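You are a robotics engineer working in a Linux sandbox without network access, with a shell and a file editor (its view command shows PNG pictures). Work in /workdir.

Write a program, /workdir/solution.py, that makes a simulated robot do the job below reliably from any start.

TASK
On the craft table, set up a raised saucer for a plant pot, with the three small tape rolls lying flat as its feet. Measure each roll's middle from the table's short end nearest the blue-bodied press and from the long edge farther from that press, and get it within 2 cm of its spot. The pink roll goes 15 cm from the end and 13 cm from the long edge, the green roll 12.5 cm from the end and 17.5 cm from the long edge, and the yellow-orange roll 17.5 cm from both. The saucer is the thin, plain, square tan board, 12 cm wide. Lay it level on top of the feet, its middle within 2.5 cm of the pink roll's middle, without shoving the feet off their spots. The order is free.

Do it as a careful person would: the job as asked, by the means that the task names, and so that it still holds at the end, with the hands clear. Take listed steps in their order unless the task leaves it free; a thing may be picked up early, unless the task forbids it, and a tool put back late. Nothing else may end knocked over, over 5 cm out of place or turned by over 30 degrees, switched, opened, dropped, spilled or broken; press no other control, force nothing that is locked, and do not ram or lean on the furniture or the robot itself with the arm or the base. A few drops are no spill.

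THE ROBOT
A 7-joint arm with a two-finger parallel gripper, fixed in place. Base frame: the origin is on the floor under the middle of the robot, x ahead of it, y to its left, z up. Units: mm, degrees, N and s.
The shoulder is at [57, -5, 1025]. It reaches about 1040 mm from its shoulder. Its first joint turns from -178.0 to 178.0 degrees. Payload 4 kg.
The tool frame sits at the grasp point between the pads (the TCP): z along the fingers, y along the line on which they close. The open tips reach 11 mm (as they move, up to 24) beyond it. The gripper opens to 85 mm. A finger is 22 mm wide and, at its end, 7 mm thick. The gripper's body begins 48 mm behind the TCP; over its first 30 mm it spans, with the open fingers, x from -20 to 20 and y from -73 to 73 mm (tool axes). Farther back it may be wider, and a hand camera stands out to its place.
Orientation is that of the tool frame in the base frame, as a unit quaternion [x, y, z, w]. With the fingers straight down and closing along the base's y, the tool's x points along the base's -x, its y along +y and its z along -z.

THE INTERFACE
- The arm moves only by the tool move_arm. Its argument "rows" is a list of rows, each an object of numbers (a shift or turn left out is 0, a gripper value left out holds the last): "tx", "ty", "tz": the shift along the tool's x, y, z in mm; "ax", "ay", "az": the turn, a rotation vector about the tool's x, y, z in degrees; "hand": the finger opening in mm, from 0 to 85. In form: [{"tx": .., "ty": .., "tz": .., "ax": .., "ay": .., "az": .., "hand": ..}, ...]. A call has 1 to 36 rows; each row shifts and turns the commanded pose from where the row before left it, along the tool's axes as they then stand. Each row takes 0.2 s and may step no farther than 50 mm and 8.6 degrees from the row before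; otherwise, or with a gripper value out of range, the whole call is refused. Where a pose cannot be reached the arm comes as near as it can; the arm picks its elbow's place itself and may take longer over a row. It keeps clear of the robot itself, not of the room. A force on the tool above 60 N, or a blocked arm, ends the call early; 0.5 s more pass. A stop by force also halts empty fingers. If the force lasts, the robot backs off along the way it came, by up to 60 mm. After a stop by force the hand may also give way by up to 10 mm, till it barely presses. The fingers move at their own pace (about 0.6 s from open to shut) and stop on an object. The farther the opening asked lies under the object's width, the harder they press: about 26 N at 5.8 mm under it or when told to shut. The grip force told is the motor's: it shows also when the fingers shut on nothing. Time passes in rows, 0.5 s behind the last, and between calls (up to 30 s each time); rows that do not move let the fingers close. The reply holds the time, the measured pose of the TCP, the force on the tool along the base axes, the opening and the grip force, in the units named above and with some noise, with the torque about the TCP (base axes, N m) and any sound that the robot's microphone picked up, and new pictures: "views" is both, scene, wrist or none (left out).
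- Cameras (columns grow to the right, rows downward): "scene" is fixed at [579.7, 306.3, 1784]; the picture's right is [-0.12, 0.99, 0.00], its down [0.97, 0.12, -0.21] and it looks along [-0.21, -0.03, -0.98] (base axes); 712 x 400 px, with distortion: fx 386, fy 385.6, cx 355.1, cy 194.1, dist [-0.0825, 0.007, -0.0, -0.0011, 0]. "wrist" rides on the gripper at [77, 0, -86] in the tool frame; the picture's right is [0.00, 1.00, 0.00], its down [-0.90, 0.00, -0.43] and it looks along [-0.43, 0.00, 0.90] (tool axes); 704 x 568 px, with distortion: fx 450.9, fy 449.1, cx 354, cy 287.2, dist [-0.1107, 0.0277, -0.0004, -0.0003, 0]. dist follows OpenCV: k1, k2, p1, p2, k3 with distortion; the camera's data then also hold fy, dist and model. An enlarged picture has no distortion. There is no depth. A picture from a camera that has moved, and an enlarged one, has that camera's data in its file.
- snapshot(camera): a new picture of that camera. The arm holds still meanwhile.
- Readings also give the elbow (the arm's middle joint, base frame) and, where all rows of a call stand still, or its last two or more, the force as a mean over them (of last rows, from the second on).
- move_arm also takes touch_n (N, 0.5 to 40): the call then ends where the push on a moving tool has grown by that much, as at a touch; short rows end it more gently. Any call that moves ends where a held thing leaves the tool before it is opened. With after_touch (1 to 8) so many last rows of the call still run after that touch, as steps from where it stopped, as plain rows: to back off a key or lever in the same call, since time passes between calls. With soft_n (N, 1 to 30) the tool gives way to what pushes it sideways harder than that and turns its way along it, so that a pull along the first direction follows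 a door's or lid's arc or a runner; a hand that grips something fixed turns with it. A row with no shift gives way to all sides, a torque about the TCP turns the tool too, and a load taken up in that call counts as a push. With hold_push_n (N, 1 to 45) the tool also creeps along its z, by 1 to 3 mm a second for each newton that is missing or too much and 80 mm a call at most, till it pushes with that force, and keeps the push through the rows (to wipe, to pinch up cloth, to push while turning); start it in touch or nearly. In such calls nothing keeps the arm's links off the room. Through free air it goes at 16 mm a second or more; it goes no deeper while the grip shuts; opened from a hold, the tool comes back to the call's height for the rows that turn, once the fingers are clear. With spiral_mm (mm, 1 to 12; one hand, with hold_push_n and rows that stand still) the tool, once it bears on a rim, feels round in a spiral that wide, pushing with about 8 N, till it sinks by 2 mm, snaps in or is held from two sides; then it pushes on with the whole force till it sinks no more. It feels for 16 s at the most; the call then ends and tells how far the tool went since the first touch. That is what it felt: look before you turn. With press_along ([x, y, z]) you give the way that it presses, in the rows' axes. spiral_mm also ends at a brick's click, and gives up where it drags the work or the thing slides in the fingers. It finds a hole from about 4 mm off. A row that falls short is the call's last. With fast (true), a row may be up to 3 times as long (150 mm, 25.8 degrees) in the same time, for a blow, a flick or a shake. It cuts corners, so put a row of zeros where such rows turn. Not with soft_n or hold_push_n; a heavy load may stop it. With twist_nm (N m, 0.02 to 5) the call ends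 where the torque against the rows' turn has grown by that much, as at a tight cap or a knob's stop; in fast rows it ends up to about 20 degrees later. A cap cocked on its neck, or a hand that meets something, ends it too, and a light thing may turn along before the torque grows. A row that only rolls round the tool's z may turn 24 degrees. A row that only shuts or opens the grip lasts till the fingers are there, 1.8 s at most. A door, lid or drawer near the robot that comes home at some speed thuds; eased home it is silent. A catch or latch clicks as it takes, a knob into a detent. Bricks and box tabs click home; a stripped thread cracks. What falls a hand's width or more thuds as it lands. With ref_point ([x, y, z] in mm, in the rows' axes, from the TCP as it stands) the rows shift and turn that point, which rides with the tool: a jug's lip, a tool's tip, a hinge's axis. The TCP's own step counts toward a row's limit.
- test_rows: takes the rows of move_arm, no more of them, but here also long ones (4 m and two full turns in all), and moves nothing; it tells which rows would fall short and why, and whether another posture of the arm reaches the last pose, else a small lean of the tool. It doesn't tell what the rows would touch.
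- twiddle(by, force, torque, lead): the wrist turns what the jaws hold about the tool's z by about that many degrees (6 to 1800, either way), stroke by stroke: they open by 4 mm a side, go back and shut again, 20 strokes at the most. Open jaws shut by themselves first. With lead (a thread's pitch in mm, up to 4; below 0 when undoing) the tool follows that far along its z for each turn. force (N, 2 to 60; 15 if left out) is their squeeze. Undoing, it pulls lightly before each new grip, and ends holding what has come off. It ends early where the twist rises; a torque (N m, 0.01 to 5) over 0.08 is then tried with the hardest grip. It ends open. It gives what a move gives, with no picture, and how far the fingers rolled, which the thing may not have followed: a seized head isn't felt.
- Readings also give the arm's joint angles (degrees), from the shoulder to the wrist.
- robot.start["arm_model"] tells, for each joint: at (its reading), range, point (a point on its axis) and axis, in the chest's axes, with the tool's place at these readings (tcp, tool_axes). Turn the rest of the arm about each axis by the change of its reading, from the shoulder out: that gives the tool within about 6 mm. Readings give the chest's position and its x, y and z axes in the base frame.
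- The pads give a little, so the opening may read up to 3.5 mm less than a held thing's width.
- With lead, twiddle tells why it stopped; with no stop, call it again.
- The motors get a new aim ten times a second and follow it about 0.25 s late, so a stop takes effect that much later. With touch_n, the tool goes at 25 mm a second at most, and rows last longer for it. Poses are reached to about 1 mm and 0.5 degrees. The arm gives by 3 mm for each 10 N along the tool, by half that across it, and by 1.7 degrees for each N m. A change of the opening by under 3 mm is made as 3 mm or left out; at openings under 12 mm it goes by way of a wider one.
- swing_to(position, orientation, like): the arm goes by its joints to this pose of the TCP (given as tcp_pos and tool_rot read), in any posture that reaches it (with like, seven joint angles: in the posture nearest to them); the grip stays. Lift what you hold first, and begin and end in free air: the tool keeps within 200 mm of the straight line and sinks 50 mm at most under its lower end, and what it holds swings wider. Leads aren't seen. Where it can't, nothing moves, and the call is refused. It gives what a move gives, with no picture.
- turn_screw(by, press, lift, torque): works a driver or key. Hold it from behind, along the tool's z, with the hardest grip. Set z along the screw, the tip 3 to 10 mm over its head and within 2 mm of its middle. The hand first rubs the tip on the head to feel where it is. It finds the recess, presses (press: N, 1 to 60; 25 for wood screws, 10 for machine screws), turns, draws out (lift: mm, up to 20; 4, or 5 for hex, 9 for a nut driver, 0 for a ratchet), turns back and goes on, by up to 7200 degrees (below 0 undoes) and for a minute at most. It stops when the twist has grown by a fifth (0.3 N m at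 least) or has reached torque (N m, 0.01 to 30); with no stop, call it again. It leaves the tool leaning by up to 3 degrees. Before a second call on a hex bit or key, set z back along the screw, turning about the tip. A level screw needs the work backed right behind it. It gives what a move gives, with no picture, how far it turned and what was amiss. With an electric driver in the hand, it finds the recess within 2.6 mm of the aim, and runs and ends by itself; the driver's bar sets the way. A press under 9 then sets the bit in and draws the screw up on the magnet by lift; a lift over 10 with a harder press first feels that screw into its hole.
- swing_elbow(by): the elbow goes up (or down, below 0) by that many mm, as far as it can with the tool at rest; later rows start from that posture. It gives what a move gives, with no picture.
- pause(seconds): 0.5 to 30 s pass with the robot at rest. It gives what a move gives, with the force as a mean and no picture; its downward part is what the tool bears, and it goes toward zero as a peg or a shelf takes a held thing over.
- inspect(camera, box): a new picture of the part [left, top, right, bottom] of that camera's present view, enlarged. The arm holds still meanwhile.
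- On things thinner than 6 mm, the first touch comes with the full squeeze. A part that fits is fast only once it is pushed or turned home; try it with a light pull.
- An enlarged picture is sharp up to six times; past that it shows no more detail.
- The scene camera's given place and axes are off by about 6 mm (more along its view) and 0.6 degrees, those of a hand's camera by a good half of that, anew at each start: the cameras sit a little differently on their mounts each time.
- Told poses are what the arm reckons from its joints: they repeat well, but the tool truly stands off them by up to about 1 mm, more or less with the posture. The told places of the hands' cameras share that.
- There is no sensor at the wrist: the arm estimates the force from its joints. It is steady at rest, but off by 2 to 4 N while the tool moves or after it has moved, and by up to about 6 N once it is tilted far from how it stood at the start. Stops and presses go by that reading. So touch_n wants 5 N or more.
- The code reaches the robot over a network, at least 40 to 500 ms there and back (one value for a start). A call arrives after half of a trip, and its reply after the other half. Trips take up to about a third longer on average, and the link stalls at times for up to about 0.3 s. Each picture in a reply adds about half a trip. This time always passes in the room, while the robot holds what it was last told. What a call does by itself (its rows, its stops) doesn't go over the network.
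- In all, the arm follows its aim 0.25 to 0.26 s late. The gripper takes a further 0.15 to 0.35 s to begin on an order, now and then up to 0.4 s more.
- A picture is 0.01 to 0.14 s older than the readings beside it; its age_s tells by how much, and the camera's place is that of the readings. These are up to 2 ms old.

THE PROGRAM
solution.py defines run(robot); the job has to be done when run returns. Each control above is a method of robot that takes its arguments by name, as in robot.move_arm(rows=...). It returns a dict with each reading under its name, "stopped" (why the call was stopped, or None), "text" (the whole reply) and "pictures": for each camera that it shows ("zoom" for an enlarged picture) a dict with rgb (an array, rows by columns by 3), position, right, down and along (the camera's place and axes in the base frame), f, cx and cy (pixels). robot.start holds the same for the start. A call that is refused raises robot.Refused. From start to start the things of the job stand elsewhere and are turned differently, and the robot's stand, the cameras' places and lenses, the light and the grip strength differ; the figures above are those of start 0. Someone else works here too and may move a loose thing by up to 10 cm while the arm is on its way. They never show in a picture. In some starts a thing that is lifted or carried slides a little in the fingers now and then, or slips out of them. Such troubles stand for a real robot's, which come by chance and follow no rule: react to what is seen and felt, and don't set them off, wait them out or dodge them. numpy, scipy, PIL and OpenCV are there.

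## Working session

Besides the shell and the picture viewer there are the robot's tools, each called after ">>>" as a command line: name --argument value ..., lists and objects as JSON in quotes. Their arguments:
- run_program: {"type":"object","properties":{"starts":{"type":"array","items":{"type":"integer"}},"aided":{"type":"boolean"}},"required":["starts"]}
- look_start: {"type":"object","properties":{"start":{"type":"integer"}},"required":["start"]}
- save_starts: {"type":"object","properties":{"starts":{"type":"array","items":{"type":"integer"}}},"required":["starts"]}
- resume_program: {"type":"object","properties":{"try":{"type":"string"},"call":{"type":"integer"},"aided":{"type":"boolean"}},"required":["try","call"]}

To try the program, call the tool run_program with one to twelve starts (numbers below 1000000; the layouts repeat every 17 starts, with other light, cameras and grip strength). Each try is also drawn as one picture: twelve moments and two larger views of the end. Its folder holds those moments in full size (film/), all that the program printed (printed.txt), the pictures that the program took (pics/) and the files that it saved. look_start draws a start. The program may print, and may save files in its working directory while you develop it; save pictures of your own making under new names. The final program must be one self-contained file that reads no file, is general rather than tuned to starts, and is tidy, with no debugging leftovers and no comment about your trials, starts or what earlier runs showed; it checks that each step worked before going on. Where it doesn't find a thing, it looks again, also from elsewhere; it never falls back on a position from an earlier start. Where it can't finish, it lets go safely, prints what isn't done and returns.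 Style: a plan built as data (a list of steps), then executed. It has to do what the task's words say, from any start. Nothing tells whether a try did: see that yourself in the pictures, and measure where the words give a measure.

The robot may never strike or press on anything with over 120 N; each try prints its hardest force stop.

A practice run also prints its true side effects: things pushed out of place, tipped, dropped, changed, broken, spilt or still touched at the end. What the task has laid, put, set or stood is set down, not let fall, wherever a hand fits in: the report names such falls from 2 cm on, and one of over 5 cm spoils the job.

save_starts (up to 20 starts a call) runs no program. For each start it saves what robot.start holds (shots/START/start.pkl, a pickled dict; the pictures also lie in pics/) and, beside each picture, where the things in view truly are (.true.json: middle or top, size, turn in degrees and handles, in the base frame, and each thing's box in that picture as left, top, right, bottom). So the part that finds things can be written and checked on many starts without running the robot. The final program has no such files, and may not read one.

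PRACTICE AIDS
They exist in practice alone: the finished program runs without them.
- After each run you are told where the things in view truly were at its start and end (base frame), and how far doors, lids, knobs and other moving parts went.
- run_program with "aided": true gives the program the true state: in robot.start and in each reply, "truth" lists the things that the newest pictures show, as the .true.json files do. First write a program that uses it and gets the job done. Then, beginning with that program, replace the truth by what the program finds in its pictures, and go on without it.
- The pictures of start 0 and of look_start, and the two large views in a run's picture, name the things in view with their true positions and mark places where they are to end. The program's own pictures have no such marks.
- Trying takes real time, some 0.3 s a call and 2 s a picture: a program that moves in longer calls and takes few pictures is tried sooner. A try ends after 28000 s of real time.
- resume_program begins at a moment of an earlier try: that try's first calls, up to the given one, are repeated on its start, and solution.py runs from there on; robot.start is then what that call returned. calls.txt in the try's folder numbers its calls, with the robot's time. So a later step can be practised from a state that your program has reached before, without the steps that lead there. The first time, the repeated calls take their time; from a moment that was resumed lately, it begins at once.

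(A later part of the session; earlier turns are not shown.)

```bash
cd /workdir && sed -n 1,520p main.py
```

```text
"""Set up a raised saucer: three tape rolls as feet, the square board on top.

The wrist camera measures the table's corner, and every place is then given in
the table's frame: u from the short end, v from the long edge, h above the top
(mm). The rolls are picked from above. The board is wider than the jaws, so it
is slid over the table's edge and pinched by its faces. It is laid far side
first; the lower finger then lets the near side down and draws back.
"""
from collections import Counter, namedtuple
from functools import partial

import cv2
import numpy as np
from scipy.optimize import least_squares
from scipy.spatial.transform import Rotation

# The job.
SPOTS = {"green": np.array([125.0, 175.0]),
         "yellow": np.array([175.0, 175.0]),
         "pink": np.array([150.0, 130.0])}
FEET_MIDDLE = np.mean(list(SPOTS.values()), axis=0)
SAUCER_SPOT = SPOTS["pink"] + [3.0, 4.0]    # a little toward the other two feet
FOOT_TOLERANCE = 4.5                        # leaves room for the next foot
COVERED_FOOT_TOLERANCE = 15.0
SAUCER_TOLERANCE = 20.0

# The things. Colours are hue, saturation and value ranges with the table as white.
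ROLL_RADIUS, CORE_RADIUS, ROLL_HEIGHT = 21.0, 14.5, 15.0
BOARD_HALF, BOARD_THICKNESS = 60.0, 3.0
USUAL_TABLE_HEIGHT = 750.0
COLOURS = {"green": ((90, 175), (0.09, 0.55), (0.50, 2.0)),
           "yellow": ((24, 56), (0.33, 0.85), (0.65, 2.0)),
           "pink": ((320, 375), (0.13, 0.50), (0.60, 2.0)),
           "board": ((24, 52), (0.27, 0.62), (0.66, 2.0)),
           "board's edge": ((15, 55), (0.30, 1.00), (0.20, 2.0)),
           "press": ((190, 220), (0.15, 0.60), (0.25, 1.1)),
           "table": ((0, 360), (0.00, 0.16), (0.72, 2.0))}

# The robot.
UP = np.array([0.0, 0.0, 1.0])
WRIST_TO_TCP, WRIST_REACH = 310.0, 705.0
FINGER_HALF_WIDTH, FINGER_THICKNESS = 11.0, 8.0
FINGER_HORIZON = 0.08       # the fingers show below this slope in the wrist picture,
GRIPPER_HORIZON = 0.45      # and the gripper's body below this one
SAFE_HEIGHT = 110.0
LEANS = (0, 12, 22, 30, 38)
HAND_DOWN_JOINTS = (30, 0, 80, 0, 50, 0)
HAND_LEVEL_JOINTS = (65, 0, 115, -90, 80, -90)

# Heading, lean and aim of the close views that fix the corner and the camera's mount.
CORNER_VIEWS = ((80, 15, (30, 30)), (20, 15, (90, 60)), (-40, -15, (150, 30)), (-80, -15, (30, 110)))

# How the board is handled.
EDGE_STOP = 27.0            # its middle stays this far inside the edge
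PINCH_ASIDE = 360.0         # along the edge from the shoulder: room for a level hand
PINCH_DEPTH, LEAST_PINCH_DEPTH = 22.0, 10.0
LAY_HEADING = 52.0          # the far side comes down on the green foot
CARRY_PITCH = 15.0          # keeps the knuckles off the table
RELEASE_PITCH = 36.0
PARKING = np.array([420.0, 160.0])      # for a board that has to come off the spots

MAX_ATTEMPTS = 10           # at any one step

Step = namedtuple("Step", "title done act")
Board = namedtuple("Board", "middle height turn slope")


class Setback(Exception):
    """An action did not work out; the plan goes on from what is seen then."""


# ------------------------------------------------------------------ geometry

def distance(a, b):
    return float(np.linalg.norm(np.subtract(a, b)))


def compass(heading):
    """Unit vector (u, v) of a heading: 0 is across the table, 90 toward its end."""
    return np.array([-np.sin(np.radians(heading)), np.cos(np.radians(heading))])


def heading_of(vector):
    return float(np.degrees(np.arctan2(-vector[0], vector[1])))


def hand_heading(heading):
    """Of a heading and its opposite, the one that points away from the robot."""
    return (heading + 90) % 180 - 90


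def tip_reach(opening):
    """How far the fingertips stand out beyond the TCP at this opening."""
    return np.sqrt(57.5 ** 2 - (opening / 2 - 5.7) ** 2) - 33.0


def tip_depth(opening, lean):
    """How far the lowest corner of a leaning finger lies under the TCP."""
    lean = np.radians(lean)
    return tip_reach(opening) * np.cos(lean) + FINGER_HALF_WIDTH * np.sin(lean)


def finger_gaps(middle, heading, opening, points):
    """How far each point lies from two fingers set down astride middle."""
    offset = np.reshape(points, (-1, 2)) - middle
    ahead = np.abs(offset @ compass(heading)) - FINGER_HALF_WIDTH
    aside = np.abs(offset @ compass(heading + 90)) - opening / 2 - FINGER_THICKNESS
    return np.hypot(np.maximum(ahead, 0), np.maximum(aside, 0))


class Table:
    """The table's frame, and the tool orientations that are given in it."""

    def __init__(self, origin, along, across):
        self.origin = np.asarray(origin, float)
        self.axes = np.column_stack([along, across, UP])

    def at(self, place, height=0.0):
        return self.origin + self.axes @ np.append(place, height)

    def local(self, points):
        return (np.asarray(points) - self.origin) @ self.axes

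    def direction(self, heading):
        return self.axes[:, :2] @ compass(heading)

    def from_above(self, heading, lean=0.0):
        """Fingers down and leaning toward the heading; they close across it."""
        ahead, lean = self.direction(heading), np.radians(lean)
        x = np.cos(lean) * ahead + np.sin(lean) * UP
        z = np.sin(lean) * ahead - np.cos(lean) * UP
        return np.column_stack([x, np.cross(z, x), z])

    def from_side(self, heading, pitch=0.0):
        """Fingers along the heading and pitched down, one above the other."""
        ahead, pitch = self.direction(heading), np.radians(pitch)
        y = np.sin(pitch) * ahead + np.cos(pitch) * UP
        z = np.cos(pitch) * ahead - np.sin(pitch) * UP
        return np.column_stack([np.cross(y, z), y, z])

    def adjusted(self, change):
        """The frame shifted by change[:3] and turned by change[3] (radians)."""
        axes = Rotation.from_rotvec(change[3] * UP).as_matrix() @ self.axes
        return Table(self.origin + change[:3], axes[:, 0], axes[:, 1])


# ---------------------------------------------------------------- perception

def hsv_of(rgb):
    return cv2.cvtColor(np.ascontiguousarray(rgb, np.float32), cv2.COLOR_RGB2HSV)


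def has_colour(hsv, name):
    (hue0, hue1), (sat0, sat1), (val0, val1) = COLOURS[name]
    return (((hsv[..., 0] - hue0) % 360 <= hue1 - hue0)
            & (hsv[..., 1] >= sat0) & (hsv[..., 1] <= sat1)
            & (hsv[..., 2] >= val0) & (hsv[..., 2] <= val1))


def blobs(mask, least_area):
    """The outer outlines of a mask's patches, largest first."""
    mask = cv2.morphologyEx(mask.astype(np.uint8), cv2.MORPH_OPEN, np.ones((5, 5), np.uint8))
    outlines = cv2.findContours(mask, cv2.RETR_EXTERNAL, cv2.CHAIN_APPROX_NONE)[0]
    outlines = sorted(outlines, key=cv2.contourArea, reverse=True)
    return [o[:, 0] for o in outlines if cv2.contourArea(o) >= least_area]


def meet_height(eye, rays, height):
    return eye + rays * ((height - eye[2]) / rays[:, 2])[:, None]


class View:
    """A wrist picture, balanced so that the table is white, with its camera."""

    def __init__(self, picture, mount, opening):
        self.finger_gap = (opening / 2 - 6) / 135
        self.told_eye = np.array(picture["position"], float)
        self.told_axes = np.column_stack([picture[k] for k in ("right", "down", "along")])
        self.eye, self.axes = self.camera(mount)
        self.matrix = np.array([[picture["f"], 0, picture["cx"]],
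                                [0, picture.get("fy", picture["f"]), picture["cy"]], [0, 0, 1]])
        self.dist = np.array(picture.get("dist", np.zeros(5)), float)
        rgb = np.ascontiguousarray(picture["rgb"][..., :3], np.uint8)
        bright = cv2.threshold(rgb.min(2), 0, 1, cv2.THRESH_OTSU)[1] > 0
        white = np.median(rgb[bright], axis=0) if bright.any() else 255.0
        self.rgb = cv2.GaussianBlur((rgb / white).astype(np.float32), (0, 0), 0.7)

    def camera(self, mount):
        """The camera's place and axes, given how it sits off its told mount."""
        turn = Rotation.from_rotvec(mount[3:]).as_matrix()
        return self.told_eye + self.told_axes @ mount[:3], self.told_axes @ turn

    def rays(self, pixels):
        flat = cv2.undistortPoints(np.array(pixels, float).reshape(-1, 1, 2), self.matrix, self.dist)
        return np.column_stack([flat[:, 0], np.ones(len(flat))]) @ self.axes.T

    def plan(self, table, us, vs, height):
        """The plane at this height redrawn as rows us by columns vs.

        Also gives the mask of what is in the picture and clear of the fingers.
        """
        grid = np.stack(np.broadcast_arrays(us[:, None], vs[None, :], height), -1)
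        seen = (table.origin + grid @ table.axes.T - self.eye) @ self.axes
        depth = np.maximum(seen[..., 2], 1e-3)
        x, y = np.clip(seen[..., 0] / depth, -2, 2), np.clip(seen[..., 1] / depth, -2, 2)
        k1, k2, p1, p2, k3 = self.dist
        r2 = x * x + y * y
        bend = 1 + r2 * (k1 + r2 * (k2 + r2 * k3))
        cols = self.matrix[0, 2] + self.matrix[0, 0] * (x * bend + 2 * p1 * x * y + p2 * (r2 + 2 * x * x))
        rows = self.matrix[1, 2] + self.matrix[1, 1] * (y * bend + 2 * p2 * x * y + p1 * (r2 + 2 * y * y))
        image = cv2.remap(self.rgb, cols.astype(np.float32), rows.astype(np.float32), cv2.INTER_LINEAR)
        inside = (cols > 2) & (cols < self.rgb.shape[1] - 3) & (rows > 2)
        beside = np.abs(x) - self.finger_gap
        horizon = np.where(beside < 0, GRIPPER_HORIZON, FINGER_HORIZON + np.clip(beside - 0.22, 0, 0.22))
        return image, inside & (y < horizon)


def find_near_edge(view):
    """A first table frame on the edge that faces the robot, or None."""
    patches = blobs(has_colour(hsv_of(view.rgb), "table"), 8000)
    if not patches:
        return None
    pixels = patches[0]
    rays = view.rays(pixels)
    rim = ((pixels > 2).all(1) & (pixels[:, 0] < view.rgb.shape[1] - 3)
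           & ((rays @ view.axes)[:, 1] < FINGER_HORIZON) & (rays[:, 2] < -0.2))
    outline = meet_height(view.eye, rays[rays[:, 2] < -0.2], USUAL_TABLE_HEIGHT)[:, :2]
    points = meet_height(view.eye, rays[rim], USUAL_TABLE_HEIGHT)[:, :2]
    best = np.zeros((0, 2))
    for a, b in zip(points[::5], points[50::5]):
        normal = np.array([a[1] - b[1], b[0] - a[0]]) / max(distance(a, b), 1e-6)
        normal *= np.sign(normal @ a)
        on_line = points[np.abs((points - a) @ normal) < 2.5]
        if len(on_line) > len(best) and ((outline - a) @ normal > -15).mean() > 0.95:
            best = on_line
    if len(best) < 120:
        return None
    middle = best.mean(0)
    across = np.linalg.svd(best - middle, full_matrices=False)[2][1]
    across = np.append(across * np.sign(across @ middle), 0.0)
    foot = across * (across[:2] @ middle) + USUAL_TABLE_HEIGHT * UP
    return Table(foot, np.cross(across, UP), across)


def find_press(view, table):
    """Where the blue-bodied press stands (u, v), or None."""
    patches = blobs(has_colour(hsv_of(view.rgb), "press"), 900)
    if not patches:
        return None
    ray = view.rays(patches[0].mean(0))
    return table.local(meet_height(view.eye, ray, table.origin[2] + 60))[0, :2]


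def table_spans(view, table):
    """Places u along the near edge where this view shows table, and where floor."""
    us = np.arange(-1500.0, 1500.0, 4.0)
    image, clear = view.plan(table, us, np.arange(50.0, 220.0, 4.0), 0.0)
    seen = clear.sum(1) >= 25
    share = (has_colour(hsv_of(image), "table") & clear).sum(1) / np.maximum(clear.sum(1), 1)
    dark = ((image[..., 2] < 0.62) & (image[..., 0] < 0.75) & clear).sum(1) / np.maximum(clear.sum(1), 1)
    return us[seen & (share > 0.5)], us[seen & (dark > 0.9)]


def edge_rays(view, table, axis, window):
    """Camera-frame rays to points on the table's end (axis 0) or long edge (axis 1)."""
    across, along = np.arange(-window, window, 0.5), np.arange(window + 10.0, 1200.0, 5.0)
    if axis == 0:
        image, clear = view.plan(table, across, along, 0.0)
        image, clear = image.swapaxes(0, 1), clear.T
    else:
        image, clear = view.plan(table, along, across, 0.0)
    points = []
    for place, profile in zip(along[clear.all(1)], image[clear.all(1)].min(2)):
        i = 16 + int(np.argmax(profile[20:-12] - profile[12:-20]))
        floor, top = profile[i - 16:i - 8].mean(), profile[i + 8:i + 16].mean()
        if top > 0.75 and floor < top - 0.25:
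            bright = ((profile[i - 8:i + 8] - floor) / (top - floor)).sum()
            edge = across[i + 8] - 0.5 * (bright + 0.5)
            points.append(table.at((edge, place) if axis == 0 else (place, edge)))
    rays = (np.reshape(points, (-1, 3)) - view.eye) @ view.axes
    return rays / np.linalg.norm(rays, axis=1, keepdims=True)


def fit_corner(views, table, mount, window, height_doubt):
    """Fit the table's frame and the camera's true mount to the edges in the views."""
    sightings = []
    for view in views:
        view.eye, view.axes = view.camera(mount)
        sightings += [(view, axis, edge_rays(view, table, axis, window)) for axis in (0, 1)]
    if min(sum(len(rays) for _, a, rays in sightings if a == axis) for axis in (0, 1)) < 15:
        raise Setback("too little of the table's edges is in view")

    def misses(x):
        frame, out = table.adjusted(x[6:]), []
        for view, axis, rays in sightings:
            eye, axes = view.camera(x[:6])
            points = meet_height(eye, rays @ axes.T, frame.origin[2])
            out.append(frame.local(points)[:, axis] * 400 / np.linalg.norm(points - eye, axis=1))
        return np.concatenate(out)

    def cost(x):
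        miss = misses(x)
        return np.concatenate([miss / np.sqrt(1 + np.abs(miss)), x[:3] / 4, x[3:6] / 0.007,
                               [x[8] / height_doubt]])

    x = least_squares(cost, np.append(mount, np.zeros(4)), x_scale="jac").x
    if np.median(np.abs(misses(x))) > 1.5:
        raise Setback("the table's edges do not fit a corner")
    return table.adjusted(x[6:]), x[:6]


def ring_kernel(inner, outer):
    radius = np.hypot(*np.mgrid[-24:25, -24:25])
    ring = np.clip(radius - inner + 0.5, 0, 1) * np.clip(outer - radius + 0.5, 0, 1)
    return (ring / ring.sum()).astype(np.float32)


def find_rolls(view, table, near, extent):
    """The middles of the rolls that lie flat: coloured rings round a dark core."""
    us, vs = (np.arange(c - extent, c + extent, 1.0) for c in near)
    image, clear = view.plan(table, us, vs, ROLL_HEIGHT)
    hsv = hsv_of(image)
    face = ring_kernel(CORE_RADIUS + 1, ROLL_RADIUS - 2)
    value = np.where(clear, hsv[..., 2], 1).astype(np.float32)
    rim, core = (cv2.filter2D(value, -1, k) for k in (face, ring_kernel(0, CORE_RADIUS - 1)))
    found = {}
    for name in SPOTS:
        share = cv2.filter2D((has_colour(hsv, name) & clear).astype(np.float32), -1, face)
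        score = np.where((share > 0.7) & (core < 0.7 * rim), share + rim - core, 0)
        i, j = np.unravel_index(np.argmax(score), score.shape)
        if score[i, j] > 0:
            found[name] = np.array([us[i], vs[j]])
    return found


def fit_square(eye, points, guess):
    """The board whose rim, seen from eye, runs through these points, or None.

    guess is the middle (u, v), the height and the turn in radians.
    """
    def on_board(x):
        axes = (Rotation.from_rotvec([x[5], -x[4], 0.0]) * Rotation.from_rotvec(x[3] * UP)).as_matrix()
        return meet_height((eye - x[:3]) @ axes, (points - eye) @ axes, 0.0)[:, :2]

    def misses(x):
        return np.abs(on_board(x)).max(1) - BOARD_HALF

    x = np.append(guess, [0.0, 0.0])
    for scatter in (5.0, 2.0, 0.7):
        x = least_squares(lambda x: np.append(misses(x), 10 * x[4:]), x, loss="cauchy",
                          f_scale=scatter, x_scale=[1, 1, 4, 0.02, 0.05, 0.05]).x
    hits = on_board(x)[np.abs(misses(x)) < 1.8]
    sectors = np.unique(np.degrees(np.arctan2(hits[:, 1], hits[:, 0])) // 10)
    if len(sectors) < 27 or not -10 < x[2] < 45:
        return None
    return Board(x[:2], x[2], (np.degrees(x[3]) + 45) % 90 - 45, x[4:])


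def find_board(view, table, near, extent):
    """The board's pose, from a square fitted to a tan outline, or None."""
    step = extent / 500
    us, vs = (np.arange(c - extent, c + extent, step) for c in near)
    image, clear = view.plan(table, us, vs, BOARD_THICKNESS)
    inner = cv2.erode(clear.astype(np.uint8), np.ones((7, 7), np.uint8), borderValue=0) > 0
    for outline in blobs(has_colour(hsv_of(image), "board") & clear, 8000 / step ** 2):
        j, i = outline.T
        points = np.column_stack([us[i], vs[j], np.full(len(i), BOARD_THICKNESS)])
        rim = points[inner[i, j]][::3]
        if len(rim) < 50:
            continue
        runs = rim[6:] - rim[:-6]
        turn = np.angle(np.exp(4j * np.arctan2(runs[:, 1], runs[:, 0])).sum()) / 4
        board = fit_square(table.local(view.eye), rim, [*points.mean(0), turn])
        if board:
            return board
    return None


def board_in_place(view, table, board):
    """Whether no bare table shows inside the board's known outline."""
    us, vs = (np.arange(c - 80, c + 80, 2.0) for c in board.middle)
    image, clear = view.plan(table, us, vs, board.height)
    offset = np.stack(np.meshgrid(us, vs, indexing="ij"), -1) - board.middle
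    out = np.maximum(*(np.abs(offset @ compass(board.turn + a)) for a in (0, 90)))
    return np.mean(hsv_of(image)[clear & (out < BOARD_HALF - 6), 1] < 0.2) < 0.04


def pinch_depth(view, position, rotation):
    """How deep the board lies between the pads, from the tan strip that shows in their gap."""
    x, y, z = rotation.T
    gap = Table(position + FINGER_HALF_WIDTH * x + tip_reach(BOARD_THICKNESS) * z, -z, y)
    image, _ = view.plan(gap, np.arange(0.0, 30.0, 0.5), np.arange(-3.0, 3.0, 0.5), 0.0)
    return 0.5 * has_colour(hsv_of(image), "board's edge").any(1).sum()


def find_clutter(view, table, middle):
    """Points on whatever lies on the table close round the roll at middle."""
    us, vs = (np.arange(c - 70, c + 70, 1.0) for c in middle)
    image, clear = view.plan(table, us, vs, ROLL_HEIGHT / 2)
    hsv = hsv_of(image)
    steep = np.hypot(*np.gradient(cv2.GaussianBlur(hsv[..., 2], (0, 0), 1.0))) > 0.028
    clear = cv2.erode(clear.astype(np.uint8), np.ones((9, 9), np.uint8)) > 0
    i, j = np.nonzero(clear & (steep | (hsv[..., 1] > 0.22) | (hsv[..., 2] < 0.45)))
    points = np.column_stack([us[i], vs[j]])
    return points[(np.linalg.norm(points - middle, axis=1) > ROLL_RADIUS + 9) & (points[:, 1] > 5)]


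# ----------------------------------------------------------------------- arm

class Arm:
    """Moves given as poses in the base frame."""

    def __init__(self, robot):
        self.robot = robot
        self.reading = robot.start
        self.holding = False
        chest = np.array(robot.start["chest position"], float)
        self.shoulder = chest + robot.start["arm_model"]["point"][1]
        camera = robot.start["pictures"]["wrist"]
        self.camera_place = (camera["position"] - self.position) @ self.rotation
        self.camera_along = camera["along"] @ self.rotation
        self.camera_down = camera["down"] @ self.rotation

    @property
    def position(self):
        return np.array(self.reading["tcp_pos"], float)

    @property
    def rotation(self):
        return Rotation.from_quat(self.reading["tool_rot"]).as_matrix()

    @property
    def opening(self):
        return self.reading["width"]

    def reaches(self, position, rotation):
        return distance(position - WRIST_TO_TCP * rotation[:, 2], self.shoulder) <= WRIST_REACH

    def follow(self, poses, hand=None, **options):
        """One row for each pose. Returns why the arm stopped early, or None."""
        rows, (position, rotation) = [], (self.position, self.rotation)
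        for next_position, next_rotation in poses:
            shift = (next_position - position) @ rotation
            turn = Rotation.from_matrix(rotation.T @ next_rotation).as_rotvec(degrees=True)
            rows.append(dict(zip(("tx", "ty", "tz", "ax", "ay", "az"), map(float, [*shift, *turn]))))
            position, rotation = next_position, next_rotation
        if hand is not None:
            rows[0]["hand"] = float(hand)
        for first in range(0, len(rows), 36):
            self.reading = self.robot.move_arm(rows=rows[first:first + 36], views="none", **options)
            if self.reading["stopped"]:
                return self.reading["stopped"]
        return None

    def line(self, position, rotation, speed, turn_speed=40.0):
        """Poses 0.2 s apart on the straight way to a pose (mm and degrees a second)."""
        start, frame = self.position, self.rotation
        turn = Rotation.from_matrix(frame.T @ rotation).as_rotvec()
        seconds = max(distance(position, start) / speed, np.degrees(np.linalg.norm(turn)) / turn_speed)
        count = max(1, int(np.ceil(seconds / 0.2)))
        return [(start + (position - start) * s, frame @ Rotation.from_rotvec(turn * s).as_matrix())
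                for s in np.arange(1, count + 1) / count]

    def move(self, position, rotation=None, speed=200.0, turn_speed=40.0, hand=None):
        """A straight move through free air that has to arrive."""
        rotation = self.rotation if rotation is None else rotation
        for _ in range(3):
            stopped = self.follow(self.line(position, rotation, speed, turn_speed), hand)
            if stopped and (self.holding or "left the tool" not in stopped):
                raise Setback(stopped)
            if not stopped and distance(self.position, position) < 4:
                return
        raise Setback("the arm cannot reach a pose")

    def feel(self, position, speed, force=7.0):
        """A straight move that ends at a touch. Returns how far it fell short."""
        stopped = self.follow(self.line(position, self.rotation, speed), touch_n=force)
        if stopped and "as much as was asked" not in stopped:
            raise Setback(stopped)
        return distance(self.position, position) if stopped else 0.0

    def swing(self, position, rotation, joints):
        """A wide move by the joints; joints are the second to seventh to be near."""
        wrist = position - WRIST_TO_TCP * rotation[:, 2] - self.shoulder
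        like = [float(np.degrees(np.arctan2(wrist[1], wrist[0]))), *joints]
        try:
            self.reading = self.robot.swing_to(
                position=position.tolist(), like=like,
                orientation=Rotation.from_matrix(rotation).as_quat().tolist())
        except self.robot.Refused:
            self.move(position, rotation)
        if self.reading["stopped"] or distance(self.position, position) > 10:
            raise Setback(self.reading["stopped"] or "the arm cannot reach a pose")

    def grip(self, opening):
        stopped = self.follow([(self.position, self.rotation)] * 2, opening)
        if stopped and "left the tool" not in stopped:
            raise Setback(stopped)

    def picture(self):
        reply = self.robot.snapshot(camera="wrist")
        return reply["pictures"]["wrist"]


# ----------------------------------------------------------------------- job

class Job:
    """What is known of the table and its things, and the actions on them."""

    def __init__(self, robot):
        self.arm = Arm(robot)
        self.mount = np.zeros(6)
        self.table = None
        self.measured = False
        self.rolls = {}         # as seen from close by and not touched since
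        self.board = None
        self.hints = {}         # where to look first for each thing

    # What holds at present.
```

```bash
cd /workdir && sed -n 520,1100p main.py; cat dbg.py
```

```text
    @property
    def shoulder(self):
        return self.table.local(self.arm.shoulder)[:2]

    @property
    def pinch_place(self):
        return np.array([self.shoulder[0] + PINCH_ASIDE, EDGE_STOP])

    def board_level(self):
        return self.board is not None and np.linalg.norm(self.board.slope) < np.radians(4)

    def board_flat(self):
        return self.board_level() and self.board.height < BOARD_THICKNESS + ROLL_HEIGHT / 2

    def board_on_feet(self):
        return (self.board_level() and not self.board_flat()
                and all(self.off_spot(name) < COVERED_FOOT_TOLERANCE for name in SPOTS)
                and distance(self.board.middle, self.rolls["pink"]) < SAUCER_TOLERANCE)

    def off_spot(self, name):
        return distance(self.rolls[name], SPOTS[name]) if name in self.rolls else np.inf

    def spots_clear(self):
        return self.board_on_feet() or (
            self.board_flat() and distance(self.board.middle, SAUCER_SPOT) > 3 * BOARD_HALF)

    def foot_set(self, name):
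        return self.board_on_feet() or self.off_spot(name) <= FOOT_TOLERANCE

    def board_near_edge(self):
        if not self.board_flat():
            return self.board_on_feet()
        return distance(self.board.middle, self.pinch_place) < 90 and abs(self.board.turn) < 15

    def board_at_edge(self):
        if not self.board_flat():
            return self.board_on_feet()
        aside, inward = self.board.middle - self.pinch_place
        turn = np.radians(abs(self.board.turn))
        tips = (self.board.middle[1] - (BOARD_HALF - PINCH_DEPTH) * np.cos(turn)
                + FINGER_HALF_WIDTH * np.sin(turn))
        return abs(aside) < 30 and inward > -8 and tips < -4 and abs(self.board.turn) < 10

    # Looking.

    def view(self):
        return View(self.arm.picture(), self.mount, self.arm.opening)

    def go_above(self, position, rotation, hand=None):
        """Bring the empty hand, fingers down and elbow up, to a pose clear of the table."""
        joints = self.arm.reading["joint angles"]
        if max(abs(joints[2]), abs(joints[4])) > 60 or abs(joints[6]) > 130:
            headroom = max(0.0, SAFE_HEIGHT + 60 - self.table.local(position)[2])
            self.arm.swing(position + headroom * UP, rotation, HAND_DOWN_JOINTS)
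        self.arm.move(position, rotation, hand=hand)

    def aim_camera(self, target, rotation, reach):
        """Look at a base point from this far, in the picture's part clear of the fingers."""
        ray = self.arm.camera_along - 0.23 * self.arm.camera_down
        position = target - rotation @ (self.arm.camera_place + reach * ray / np.linalg.norm(ray))
        self.go_above(position, rotation, hand=85)
        return self.view()

    def look_at(self, place, reach=300.0):
        """Look down on a place, and note the rolls and the board that show."""
        away = place - self.shoulder
        lean = np.clip((np.linalg.norm(away) - 480 + max(0.0, reach - 300) / 2) / 9, 0, 42)
        rotation = self.table.from_above(np.clip(heading_of(away), -60, 60), lean)
        view = self.aim_camera(self.table.at(place), rotation, reach)
        rolls = find_rolls(view, self.table, place, 0.7 * reach)
        board = find_board(view, self.table, place, 0.7 * reach)
        self.rolls.update(rolls)
        self.board = board or self.board
        return view, self.note(rolls, board)

    def note(self, rolls, board):
        seen = {**rolls, "board": board.middle} if board else rolls
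        self.hints.update(seen)
        return seen

    def locate(self, name):
        """Find a thing anew, from farther and elsewhere if need be, and look at it closely."""
        self.rolls.pop(name, None)
        guess = self.hints.get(name)
        strip = [(np.array([u, v]), 450.0) for v in (150.0, 300.0)
                 for u in self.shoulder[0] + np.array([0.0, 280.0, -230.0, 500.0])]
        places = strip if guess is None else [(guess, 300.0), (guess, 450.0)] + strip
        for place, reach in places:
            try:
                view, seen = self.look_at(place, reach)
                if name in seen and (reach > 300 or distance(seen[name], place) > 45):
                    view, seen = self.look_at(seen[name])
            except Setback as setback:
                print(f"  no view from there: {setback}")
                continue
            if name in seen:
                return view
        raise Setback(f"the {name} {'roll ' * (name in SPOTS)}is not to be seen")

    def find_the_board(self):
        self.board = None
        self.locate("board")

    # Measuring the table.

    def survey_view(self, aside, lean):
        """A wide view of the strip along the near edge, from over the table."""
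        rotation = self.table.from_above(0, 25 + lean)
        eye = self.table.at((self.shoulder[0] + aside, 35 + 3 * lean), 490)
        self.go_above(eye - rotation @ self.arm.camera_place, rotation, hand=85)
        return self.view()

    def find_edge(self):
        """Take a first frame from the table's edge that faces the robot."""
        self.table = find_near_edge(self.view())
        away = self.arm.position - self.arm.shoulder
        room = Table(self.arm.shoulder * [1, 1, 0], [1, 0, 0], [0, 1, 0])
        for turn in (0, -35, 35, -70, 70):
            if self.table is None:
                heading = heading_of(away) + turn
                rotation = room.from_above(heading, 25)
                self.arm.swing(room.at(380 * compass(heading), USUAL_TABLE_HEIGHT + 400), rotation,
                               HAND_DOWN_JOINTS)
                self.table = find_near_edge(self.view())
        if self.table is None:
            raise Setback("the table is not to be seen")

    def find_corner(self):
        """Move the frame to the end nearest the press. Returns the wide views taken."""
        press = None
        for aside in (0.0, 250.0, -200.0):
            if press is None:
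                press = find_press(self.survey_view(aside, 32), self.table)
        if press is None:
            raise Setback("the blue press is not to be seen")
        if press[1] < 400:
            raise Setback("the long edge farther from the press is out of reach")
        views, top, floor = [], np.zeros(0), np.zeros(0)
        for aside in (300.0, -200.0, 480.0, -320.0):
            views.append(self.survey_view(aside, 0))
            top, floor = map(np.append, (top, floor), table_spans(views[-1], self.table))
            if len(views) < 2 or not len(top):
                continue
            side = 1 if press[0] - top.min() < top.max() - press[0] else -1
            end = top.min() if side > 0 else top.max()
            if np.sum((side * (end - floor) > 0) & (np.abs(end - floor) < 60)) >= 6:
                along, across, _ = self.table.axes.T
                self.table = Table(self.table.at((end, 0.0)), side * along, across)
                return views
        raise Setback("the table's end is not to be seen")

    def measure_table(self):
        """Find the corner; views from several sides also show how the camera sits."""
        self.find_edge()
        views = self.find_corner()
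        self.table, self.mount = fit_corner(views, self.table, self.mount, 40, 10.0)
        for heading, lean, place in CORNER_VIEWS:
            rotation = self.table.from_above(heading, lean)
            views.append(self.aim_camera(self.table.at(place), rotation, 210))
        self.table, self.mount = fit_corner(views, self.table, self.mount, 25, 30.0)
        for view in views[:-len(CORNER_VIEWS)]:
            view.eye, view.axes = view.camera(self.mount)
            near = self.table.local(view.eye)[:2] + [0, 100]
            self.note(find_rolls(view, self.table, near, 400), find_board(view, self.table, near, 400))
        self.touch_table()
        self.table, self.mount = fit_corner(views, self.table, self.mount, 15, 0.1)
        self.measured = True

    def touch_table(self):
        """Feel the table's height with shut fingers, on a free place near the spots."""
        self.look_at(SAUCER_SPOT)
        place = self.free_place(SAUCER_SPOT, self.rolls.values())
        self.go_above(self.table.at(place, SAFE_HEIGHT), self.table.from_above(0), hand=0)
        self.arm.move(self.table.at(place, tip_reach(0) + 20), speed=100)
        if not 5 < self.arm.feel(self.table.at(place, tip_reach(0) - 10), speed=7, force=6) < 15:
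            raise Setback("the table's top is not where it was seen")
        self.table.origin[2] = self.arm.position[2] - tip_reach(0)
        self.arm.move(self.table.at(place, SAFE_HEIGHT))

    # The feet.

    def free_place(self, near, taken):
        """The place on the near strip closest to near that is well away from those taken."""
        places = [np.array([u, v]) for u in np.arange(90.0, 520.0, 20.0) for v in np.arange(70.0, 200.0, 20.0)]
        return min(places, key=lambda place: distance(place, near)
                   + 1000 * sum(distance(place, other) < 85 for other in taken))

    def outlines(self, but):
        """Points round the board and all rolls but one."""
        circle = np.array([compass(a) for a in range(0, 360, 10)])
        points = [self.hints[name] + ROLL_RADIUS * circle for name in SPOTS
                  if name != but and name in self.hints]
        if self.board:
            square = np.array([compass(a + self.board.turn) for a in range(0, 360, 10)])
            points.append(self.board.middle + square * BOARD_HALF / np.abs(circle).max(1, keepdims=True))
        return np.reshape(points, (-1, 2))

    def best_grip(self, place, opening, near_heading, obstacles=(), clutter=(), leans=LEANS):
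        """The heading and lean within reach that leave the fingers most room.

        Obstacles are known outlines. Clutter may be mere shadow, so it counts by its area.
        """
        options = []
        for lean in leans:
            for heading in np.arange(-88.0, 89.0, 8.0):
                if self.arm.reaches(self.table.at(place, 60), self.table.from_above(heading, lean)):
                    gaps = partial(finger_gaps, place, heading, opening)
                    room = 2 * gaps(obstacles).min(initial=10.0) - np.maximum(10 - gaps(clutter), 0).sum() / 150
                    options.append((room - lean / 6 - abs(heading - near_heading) / 60, heading, lean))
        if not options:
            raise Setback("the place is out of reach")
        return max(options)[1:]

    def way_round(self, start, goal, obstacles):
        """Waypoints of a short way on which a carried roll passes over bare table."""
        def cost(way):
            points = np.vstack([np.linspace(a, b, 20) for a, b in zip([start] + way, way)])
            length = sum(distance(a, b) for a, b in zip([start] + way, way))
            gap = np.linalg.norm(points[:, None] - obstacles, axis=2).min(1, initial=np.inf)
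            risk = np.maximum(ROLL_RADIUS + 15 - gap, 0) + np.maximum(50 - points[:, 1], 0)
            return length * (1 + risk.mean() / 2) + 20 * len(way)

        us = np.arange(max(60.0, min(start[0], goal[0]) - 60), max(start[0], goal[0]) + 61, 30.0)
        vs = np.arange(60.0, max(start[1], goal[1]) + 61, 30.0)
        return min([[goal]] + [[np.array([u, v]), goal] for u in us for v in vs], key=cost)

    def set_foot(self, name):
        """Put a roll on its spot; another roll that lies in the way goes aside first."""
        goal = SPOTS[name]
        for other, middle in self.rolls.items():
            if other != name and distance(middle, goal) < 2 * ROLL_RADIUS + 12 and not self.foot_set(other):
                taken = [*SPOTS.values(), *(m for n, m in self.rolls.items() if n != other)]
                name, goal = other, self.free_place(middle, taken)
                break
        view = self.locate(name)
        if distance(self.rolls[name], goal) > FOOT_TOLERANCE:
            self.move_roll(name, goal, find_clutter(view, self.table, self.rolls[name]))
            self.locate(name)

    def move_roll(self, name, goal, clutter):
        arm, table, start = self.arm, self.table, self.rolls.pop(name)
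        wide, snug = 2 * ROLL_RADIUS + 18, 2 * ROLL_RADIUS + 10
        others = self.outlines(but=name)
        heading, lean = self.best_grip(start, wide, 0, others, clutter)
        end_heading, _ = self.best_grip(goal, snug, heading, others, leans=[lean])
        low = tip_depth(2 * ROLL_RADIUS, lean) + 2.5
        high = low + ROLL_HEIGHT + 6
        behind = (low - ROLL_HEIGHT / 2) * np.tan(np.radians(lean))

        def pose(place, height, heading):
            return table.at(place - behind * compass(heading), height), table.from_above(heading, lean)

        self.go_above(*pose(start, high + 35, heading), hand=wide)
        arm.move(*pose(start, high, heading), speed=100)
        seen = find_rolls(self.view(), table, start, 120).get(name)
        if seen is None or distance(seen, start) > 6:
            raise Setback(f"the {name} roll is no longer under the hand")
        if arm.feel(pose(seen, low, heading)[0], speed=25) > 5:
            raise Setback("a finger met something beside the roll")
        arm.grip(2 * ROLL_RADIUS - 14)
        if abs(arm.opening - 2 * ROLL_RADIUS) > 4:
            raise Setback(f"the fingers missed the {name} roll")

        way = self.way_round(start, goal, others)
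        trail = [pose(seen, high, heading)]
        trail += [pose(place, high, end_heading if place is goal else (heading + end_heading) / 2) for place in way]
        arm.holding = True
        try:
            self.carry(trail, pose(seen, low, heading)[0], least=2 * ROLL_RADIUS - 4, speed=120)
            if arm.feel(pose(goal, low, end_heading)[0], speed=20) > ROLL_HEIGHT - 4:
                self.carry(trail[::-1], None, least=2 * ROLL_RADIUS - 4, speed=120)
                arm.feel(pose(seen, low, heading)[0], speed=20)
                raise Setback("the roll met something over its spot")
        finally:
            arm.holding = False
            self.hints[name] = table.local(arm.position)[:2] + behind * compass(end_heading)
            arm.grip(snug)
        self.withdraw()

    def carry(self, trail, taken_at, least, speed, check=None):
        """Take what is held along the poses; if the way is barred or the check fails, put it back."""
        for done, pose in enumerate(trail):
            try:
                self.arm.move(*pose, speed=speed, turn_speed=25)
                if self.arm.opening < least:
                    raise Setback("the held thing is gone")
                if check:
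                    check()
            except Setback:
                if self.arm.opening >= least and taken_at is not None:
                    for passed in trail[:done][::-1]:
                        self.arm.move(*passed, speed=speed, turn_speed=25)
                    self.arm.feel(taken_at, speed=20)
                raise

    def withdraw(self):
        """Take the empty hand back from under whatever it may be, then up."""
        arm = self.arm
        if not self.table or self.table.local(arm.position)[2] > SAFE_HEIGHT - 5:
            return
        height = SAFE_HEIGHT
        if abs(arm.rotation[2, 1]) > 0.5:
            ahead = arm.rotation[:, 2] * [1, 1, 0]
            arm.move(arm.position - 35 * ahead / np.linalg.norm(ahead), speed=30)
            height += 50
        place = self.table.local(arm.position)[:2]
        arm.move(self.table.at(place, height), speed=120)

    # The board.

    def drag_board(self, grip, heading, way, turn):
        """Press two fingertips on the board at grip and take that point along the way."""
        arm, table, board, flat = self.arm, self.table, self.board, self.board_flat()
        opening = 60.0
        heading, lean = self.best_grip(grip, opening, heading)
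        angle = np.radians(lean)
        behind = tip_reach(opening) * np.sin(angle) - FINGER_HALF_WIDTH * np.cos(angle) * (lean > 0)
        low = BOARD_THICKNESS + tip_depth(opening, lean)

        def pose(place, height, heading):
            return table.at(place - behind * compass(heading), height), table.from_above(heading, lean)

        self.board = None
        self.go_above(*pose(grip, low + 70, heading), hand=opening)
        arm.move(*pose(grip, low + ROLL_HEIGHT + (5 if flat else 15), heading), speed=100)
        if not arm.feel(pose(grip, low - 10, heading)[0], speed=12, force=6):
            raise Setback("the fingers did not meet the board")
        if flat and not board_in_place(self.view(), table, board):
            raise Setback("the board is no longer under the hand")
        lengths = np.cumsum([distance(a, b) for a, b in zip([grip] + way, way)])
        for place, length in zip(way, lengths):
            height = table.local(arm.position)[2]
            poses = arm.line(*pose(place, height, heading + turn * length / lengths[-1]), 45, 15)
            stopped = arm.follow(poses, hold_push_n=8, press_along=(-UP @ arm.rotation).tolist())
            self.hints["board"] = board.middle + place - grip
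            if stopped:
                raise Setback(stopped)
        arm.follow(arm.line(arm.position + 15 * UP, arm.rotation, 40))
        self.withdraw()
        self.find_the_board()

    def slide_board(self):
        """Slide the board, turning it square, near to the edge; if it is there, over the edge."""
        self.find_the_board()
        if self.board_at_edge() or not self.board_flat():
            return
        inward, turn = 22.0, -self.board.turn
        grip = self.board.middle + inward * compass(self.board.turn)
        way = [self.pinch_place + [0, inward + (0 if self.board_near_edge() else 55)]]
        if distance(grip, way[0]) < 2 * abs(turn):
            way.insert(0, way[0] + [0, 50])     # it turns readily only while it slides
        self.drag_board(grip, -turn, way, turn)

    def push_board_off_roll(self):
        """Push the board by its raised side, the fingers astride the roll that it lies on."""
        arm, table, board = self.arm, self.table, self.board
        downhill = heading_of([0.03, 0.0] - board.slope)
        start, end, rest = (board.middle + way * compass(downhill) for way in (-125, 30, 90))
        low = tip_reach(85) + 2 * BOARD_THICKNESS
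        self.board, self.hints["board"] = None, rest
        self.go_above(table.at(start, SAFE_HEIGHT), table.from_above(hand_heading(downhill)), hand=85)
        arm.move(table.at(start, low + ROLL_HEIGHT + 5), speed=100)
        if arm.feel(table.at(start, low), speed=25) > 3:
            raise Setback("a finger met something beside the board")
        arm.feel(table.at(end, low), speed=25, force=12)
        self.withdraw()
        self.find_the_board()

    def clear_spots(self):
        """Get a board that lies amiss away from the spots, and flat on the bare table."""
        self.find_the_board()
        if self.spots_clear():
            return
        self.rolls = {}
        if distance(self.board.middle, PARKING) < 40:
            self.push_board_off_roll()
        else:
            outward = self.board.middle - FEET_MIDDLE + [40, 0]
            side = max(self.board.turn + np.arange(0, 360, 90), key=lambda a: outward @ compass(a))
            to_grip = (BOARD_HALF - 15) * compass(side)
            self.drag_board(self.board.middle + to_grip, hand_heading(side), [PARKING + to_grip], 0.0)
        self.look_at(FEET_MIDDLE)

    def holding_pose(self, far_side, heading, slant, pitch, opening, depth):
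        """The hand's pose with its lower pad this deep under the board's near side.

        far_side is the base point under the middle of the board's far side; the
        board rises from there at slant, and the hand is pitched by pitch.
        """
        near_side = far_side - 2 * BOARD_HALF * self.table.from_side(heading, slant)[:, 2]
        rotation = self.table.from_side(heading, pitch)
        return near_side + rotation @ [0, opening / 2, depth - tip_reach(opening)], rotation

    def lay_board(self):
        """Pinch the board at the edge, carry it low along the table and lay it on the feet."""
        arm, table = self.arm, self.table
        self.rolls = {}
        self.look_at(FEET_MIDDLE)
        if not all(self.foot_set(name) for name in SPOTS):
            return
        self.find_the_board()
        if not self.board_at_edge():
            return
        middle, turn = self.board.middle, self.board.turn

        def held(middle, heading, lift, pitch):
            far_side = table.at(middle + BOARD_HALF * compass(heading), lift)
            return self.holding_pose(far_side, heading, pitch, pitch, BOARD_THICKNESS, PINCH_DEPTH)

        pinch, level = held(middle, turn, 0.5, 0)
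        front = pinch - 45 * level[:, 2]
        arm.swing(front + 120 * UP, table.from_side(turn, CARRY_PITCH), HAND_LEVEL_JOINTS)
        arm.grip(30)
        seen = find_board(self.view(), table, middle, 200)
        self.board = None
        if seen is None or distance(seen.middle, middle) > 10:
            raise Setback("the board is no longer before the hand")
        arm.move(front, level, speed=120)
        arm.move(pinch, level, speed=50)
        arm.grip(0)
        if not 1.5 < arm.opening < 2 * BOARD_THICKNESS:
            arm.grip(30)
            raise Setback("the fingers missed the board")

        lift = ROLL_HEIGHT + 10
        trail = [held(middle, turn, 8, 0),
                 held(middle + [0, 20], turn, lift, CARRY_PITCH),
                 held([middle[0] - 90, SAUCER_SPOT[1]], 35, lift, CARRY_PITCH),
                 *(held(SAUCER_SPOT + [short, 0], LAY_HEADING, lift + 7, CARRY_PITCH) for short in (130, 65, 0))]
        arm.holding = True
        try:
            self.carry(trail, pinch, least=1.5, speed=100, check=self.check_pinch)
            self.release_board()
        finally:
            arm.holding = False
            self.hints["board"] = table.local(arm.position + 70 * arm.rotation[:, 2])[:2]
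            arm.grip(20)
        self.withdraw()
        self.find_the_board()

    def check_pinch(self):
        """A board that has slid to the fingertips droops and would shove the feet."""
        if pinch_depth(self.view(), self.arm.position, self.arm.rotation) < LEAST_PINCH_DEPTH:
            raise Setback("the board has slid in the fingers")

    def release_board(self):
        """Rest the far side on the feet, open, and let the near side down on the lower finger."""
        arm, opening = self.arm, 20.0
        far_side = self.table.at(SAUCER_SPOT + BOARD_HALF * compass(LAY_HEADING), ROLL_HEIGHT + 0.5)
        pose = partial(self.holding_pose, far_side, LAY_HEADING)
        arm.move(*pose(CARRY_PITCH, CARRY_PITCH, BOARD_THICKNESS, PINCH_DEPTH), speed=20)
        arm.holding = False
        stopped = arm.follow([pose(CARRY_PITCH, CARRY_PITCH, opening, PINCH_DEPTH)], opening)
        stopped = stopped or arm.follow([
            pose(CARRY_PITCH * (1 - s), np.interp(s, (0, 0.75), (CARRY_PITCH, RELEASE_PITCH)),
                 opening, np.interp(s, (0, 1), (PINCH_DEPTH, 10)))
            for s in np.arange(1, 13) / 12])
        if stopped:
            raise Setback(stopped)


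def build_plan(job):
    """The steps in order; each knows by itself whether it holds."""
    return [
        Step("measure the table", lambda: job.measured, job.measure_table),
        Step("find the board", lambda: job.board is not None, job.find_the_board),
        Step("clear the spots", job.spots_clear, job.clear_spots),
        *(Step(f"set the {name} foot", partial(job.foot_set, name), partial(job.set_foot, name))
          for name in SPOTS),
        Step("slide the board near the edge", job.board_near_edge, job.slide_board),
        Step("slide the board over the edge", job.board_at_edge, job.slide_board),
        Step("lay the board on the feet", job.board_on_feet, job.lay_board),
    ]


def run(robot):
    job = Job(robot)
    plan = build_plan(job)
    attempts = Counter()
    while True:
        step = next((step for step in plan if not step.done()), None)
        if step is None:
            print("The saucer lies level on its three feet.")
            return
        attempts[step.title] += 1
        if attempts[step.title] > MAX_ATTEMPTS:
            break
        print(step.title)
        try:
            step.act()
        except (Setback, robot.Refused, ValueError) as setback:     # ValueError: a fit broke down
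            print(f"  setback: {setback}")
            try:
                job.withdraw()
            except (Setback, robot.Refused) as second:
                print(f"  the hand cannot draw back: {second}")
    print("Not done:", "; ".join(step.title for step in plan if not step.done()))


# ---- development logging
np.set_printoptions(precision=1, suppress=True, linewidth=220)
_LOG = open('log.txt', 'w')
def _log(*a):
    print(*a, file=_LOG); _LOG.flush()
_print = print
def print(*a, **k):
    if 'file' not in k: _log('##', *a)
    _print(*a, **k)
_J = []
def _state(tag, arm, extra=''):
    L = arm.reading; j = _J[0]
    p = j.table.local(arm.position) if j.table else arm.position
    _log(tag, 't', L['t'], p, 'w', L['width'], 'F', np.array(L['wrist_force']), np.round(L['joint angles']).astype(int).tolist(), extra, (L['stopped'] or '')[:70])
_f = Arm.follow
def _follow(self, poses, hand=None, **o):
    r = _f(self, poses, hand, **o); _state('  mv', self, f"n={len(poses)} err={distance(self.position, poses[-1][0]):.1f} {list(o)[:1] or ''}"); return r
Arm.follow = _follow
_s = Arm.swing
def _swing(self, *a):
    try: _s(self, *a)
    finally: _state('  swing', self)
Arm.swing = _swing
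_i = Job.__init__
def _init(self, robot): _i(self, robot); _J.append(self)
Job.__init__ = _init
_l = Job.look_at
def _look(self, place, reach=300.0):
    v, seen = _l(self, place, reach)
    _log('  look', np.array(place), reach, {k: np.round(p, 1).tolist() for k, p in seen.items()}, (round(self.board.height, 1), round(self.board.turn, 1), np.degrees(self.board.slope)) if 'board' in seen else '')
    return v, seen
Job.look_at = _look
_fc = fit_corner
def fit_corner(*a):
    t, m = _fc(*a); _log('  corner', t.origin, round(np.degrees(np.arctan2(t.axes[1, 1], t.axes[0, 1])), 2), m[:3], np.degrees(m[3:]).round(2).tolist()); return t, m
_run = run
def run(robot):
    _run(robot)
    j = _J[0]
    _print('corner', j.table.origin, 'feet', {k: np.round(p, 1).tolist() for k, p in j.rolls.items()}, 'board', j.board and (j.board.middle, round(j.board.height, 1), np.degrees(j.board.slope)))
_pd = pinch_depth
def pinch_depth(*a):
    d = _pd(*a); _log('  depth', d); return d
```

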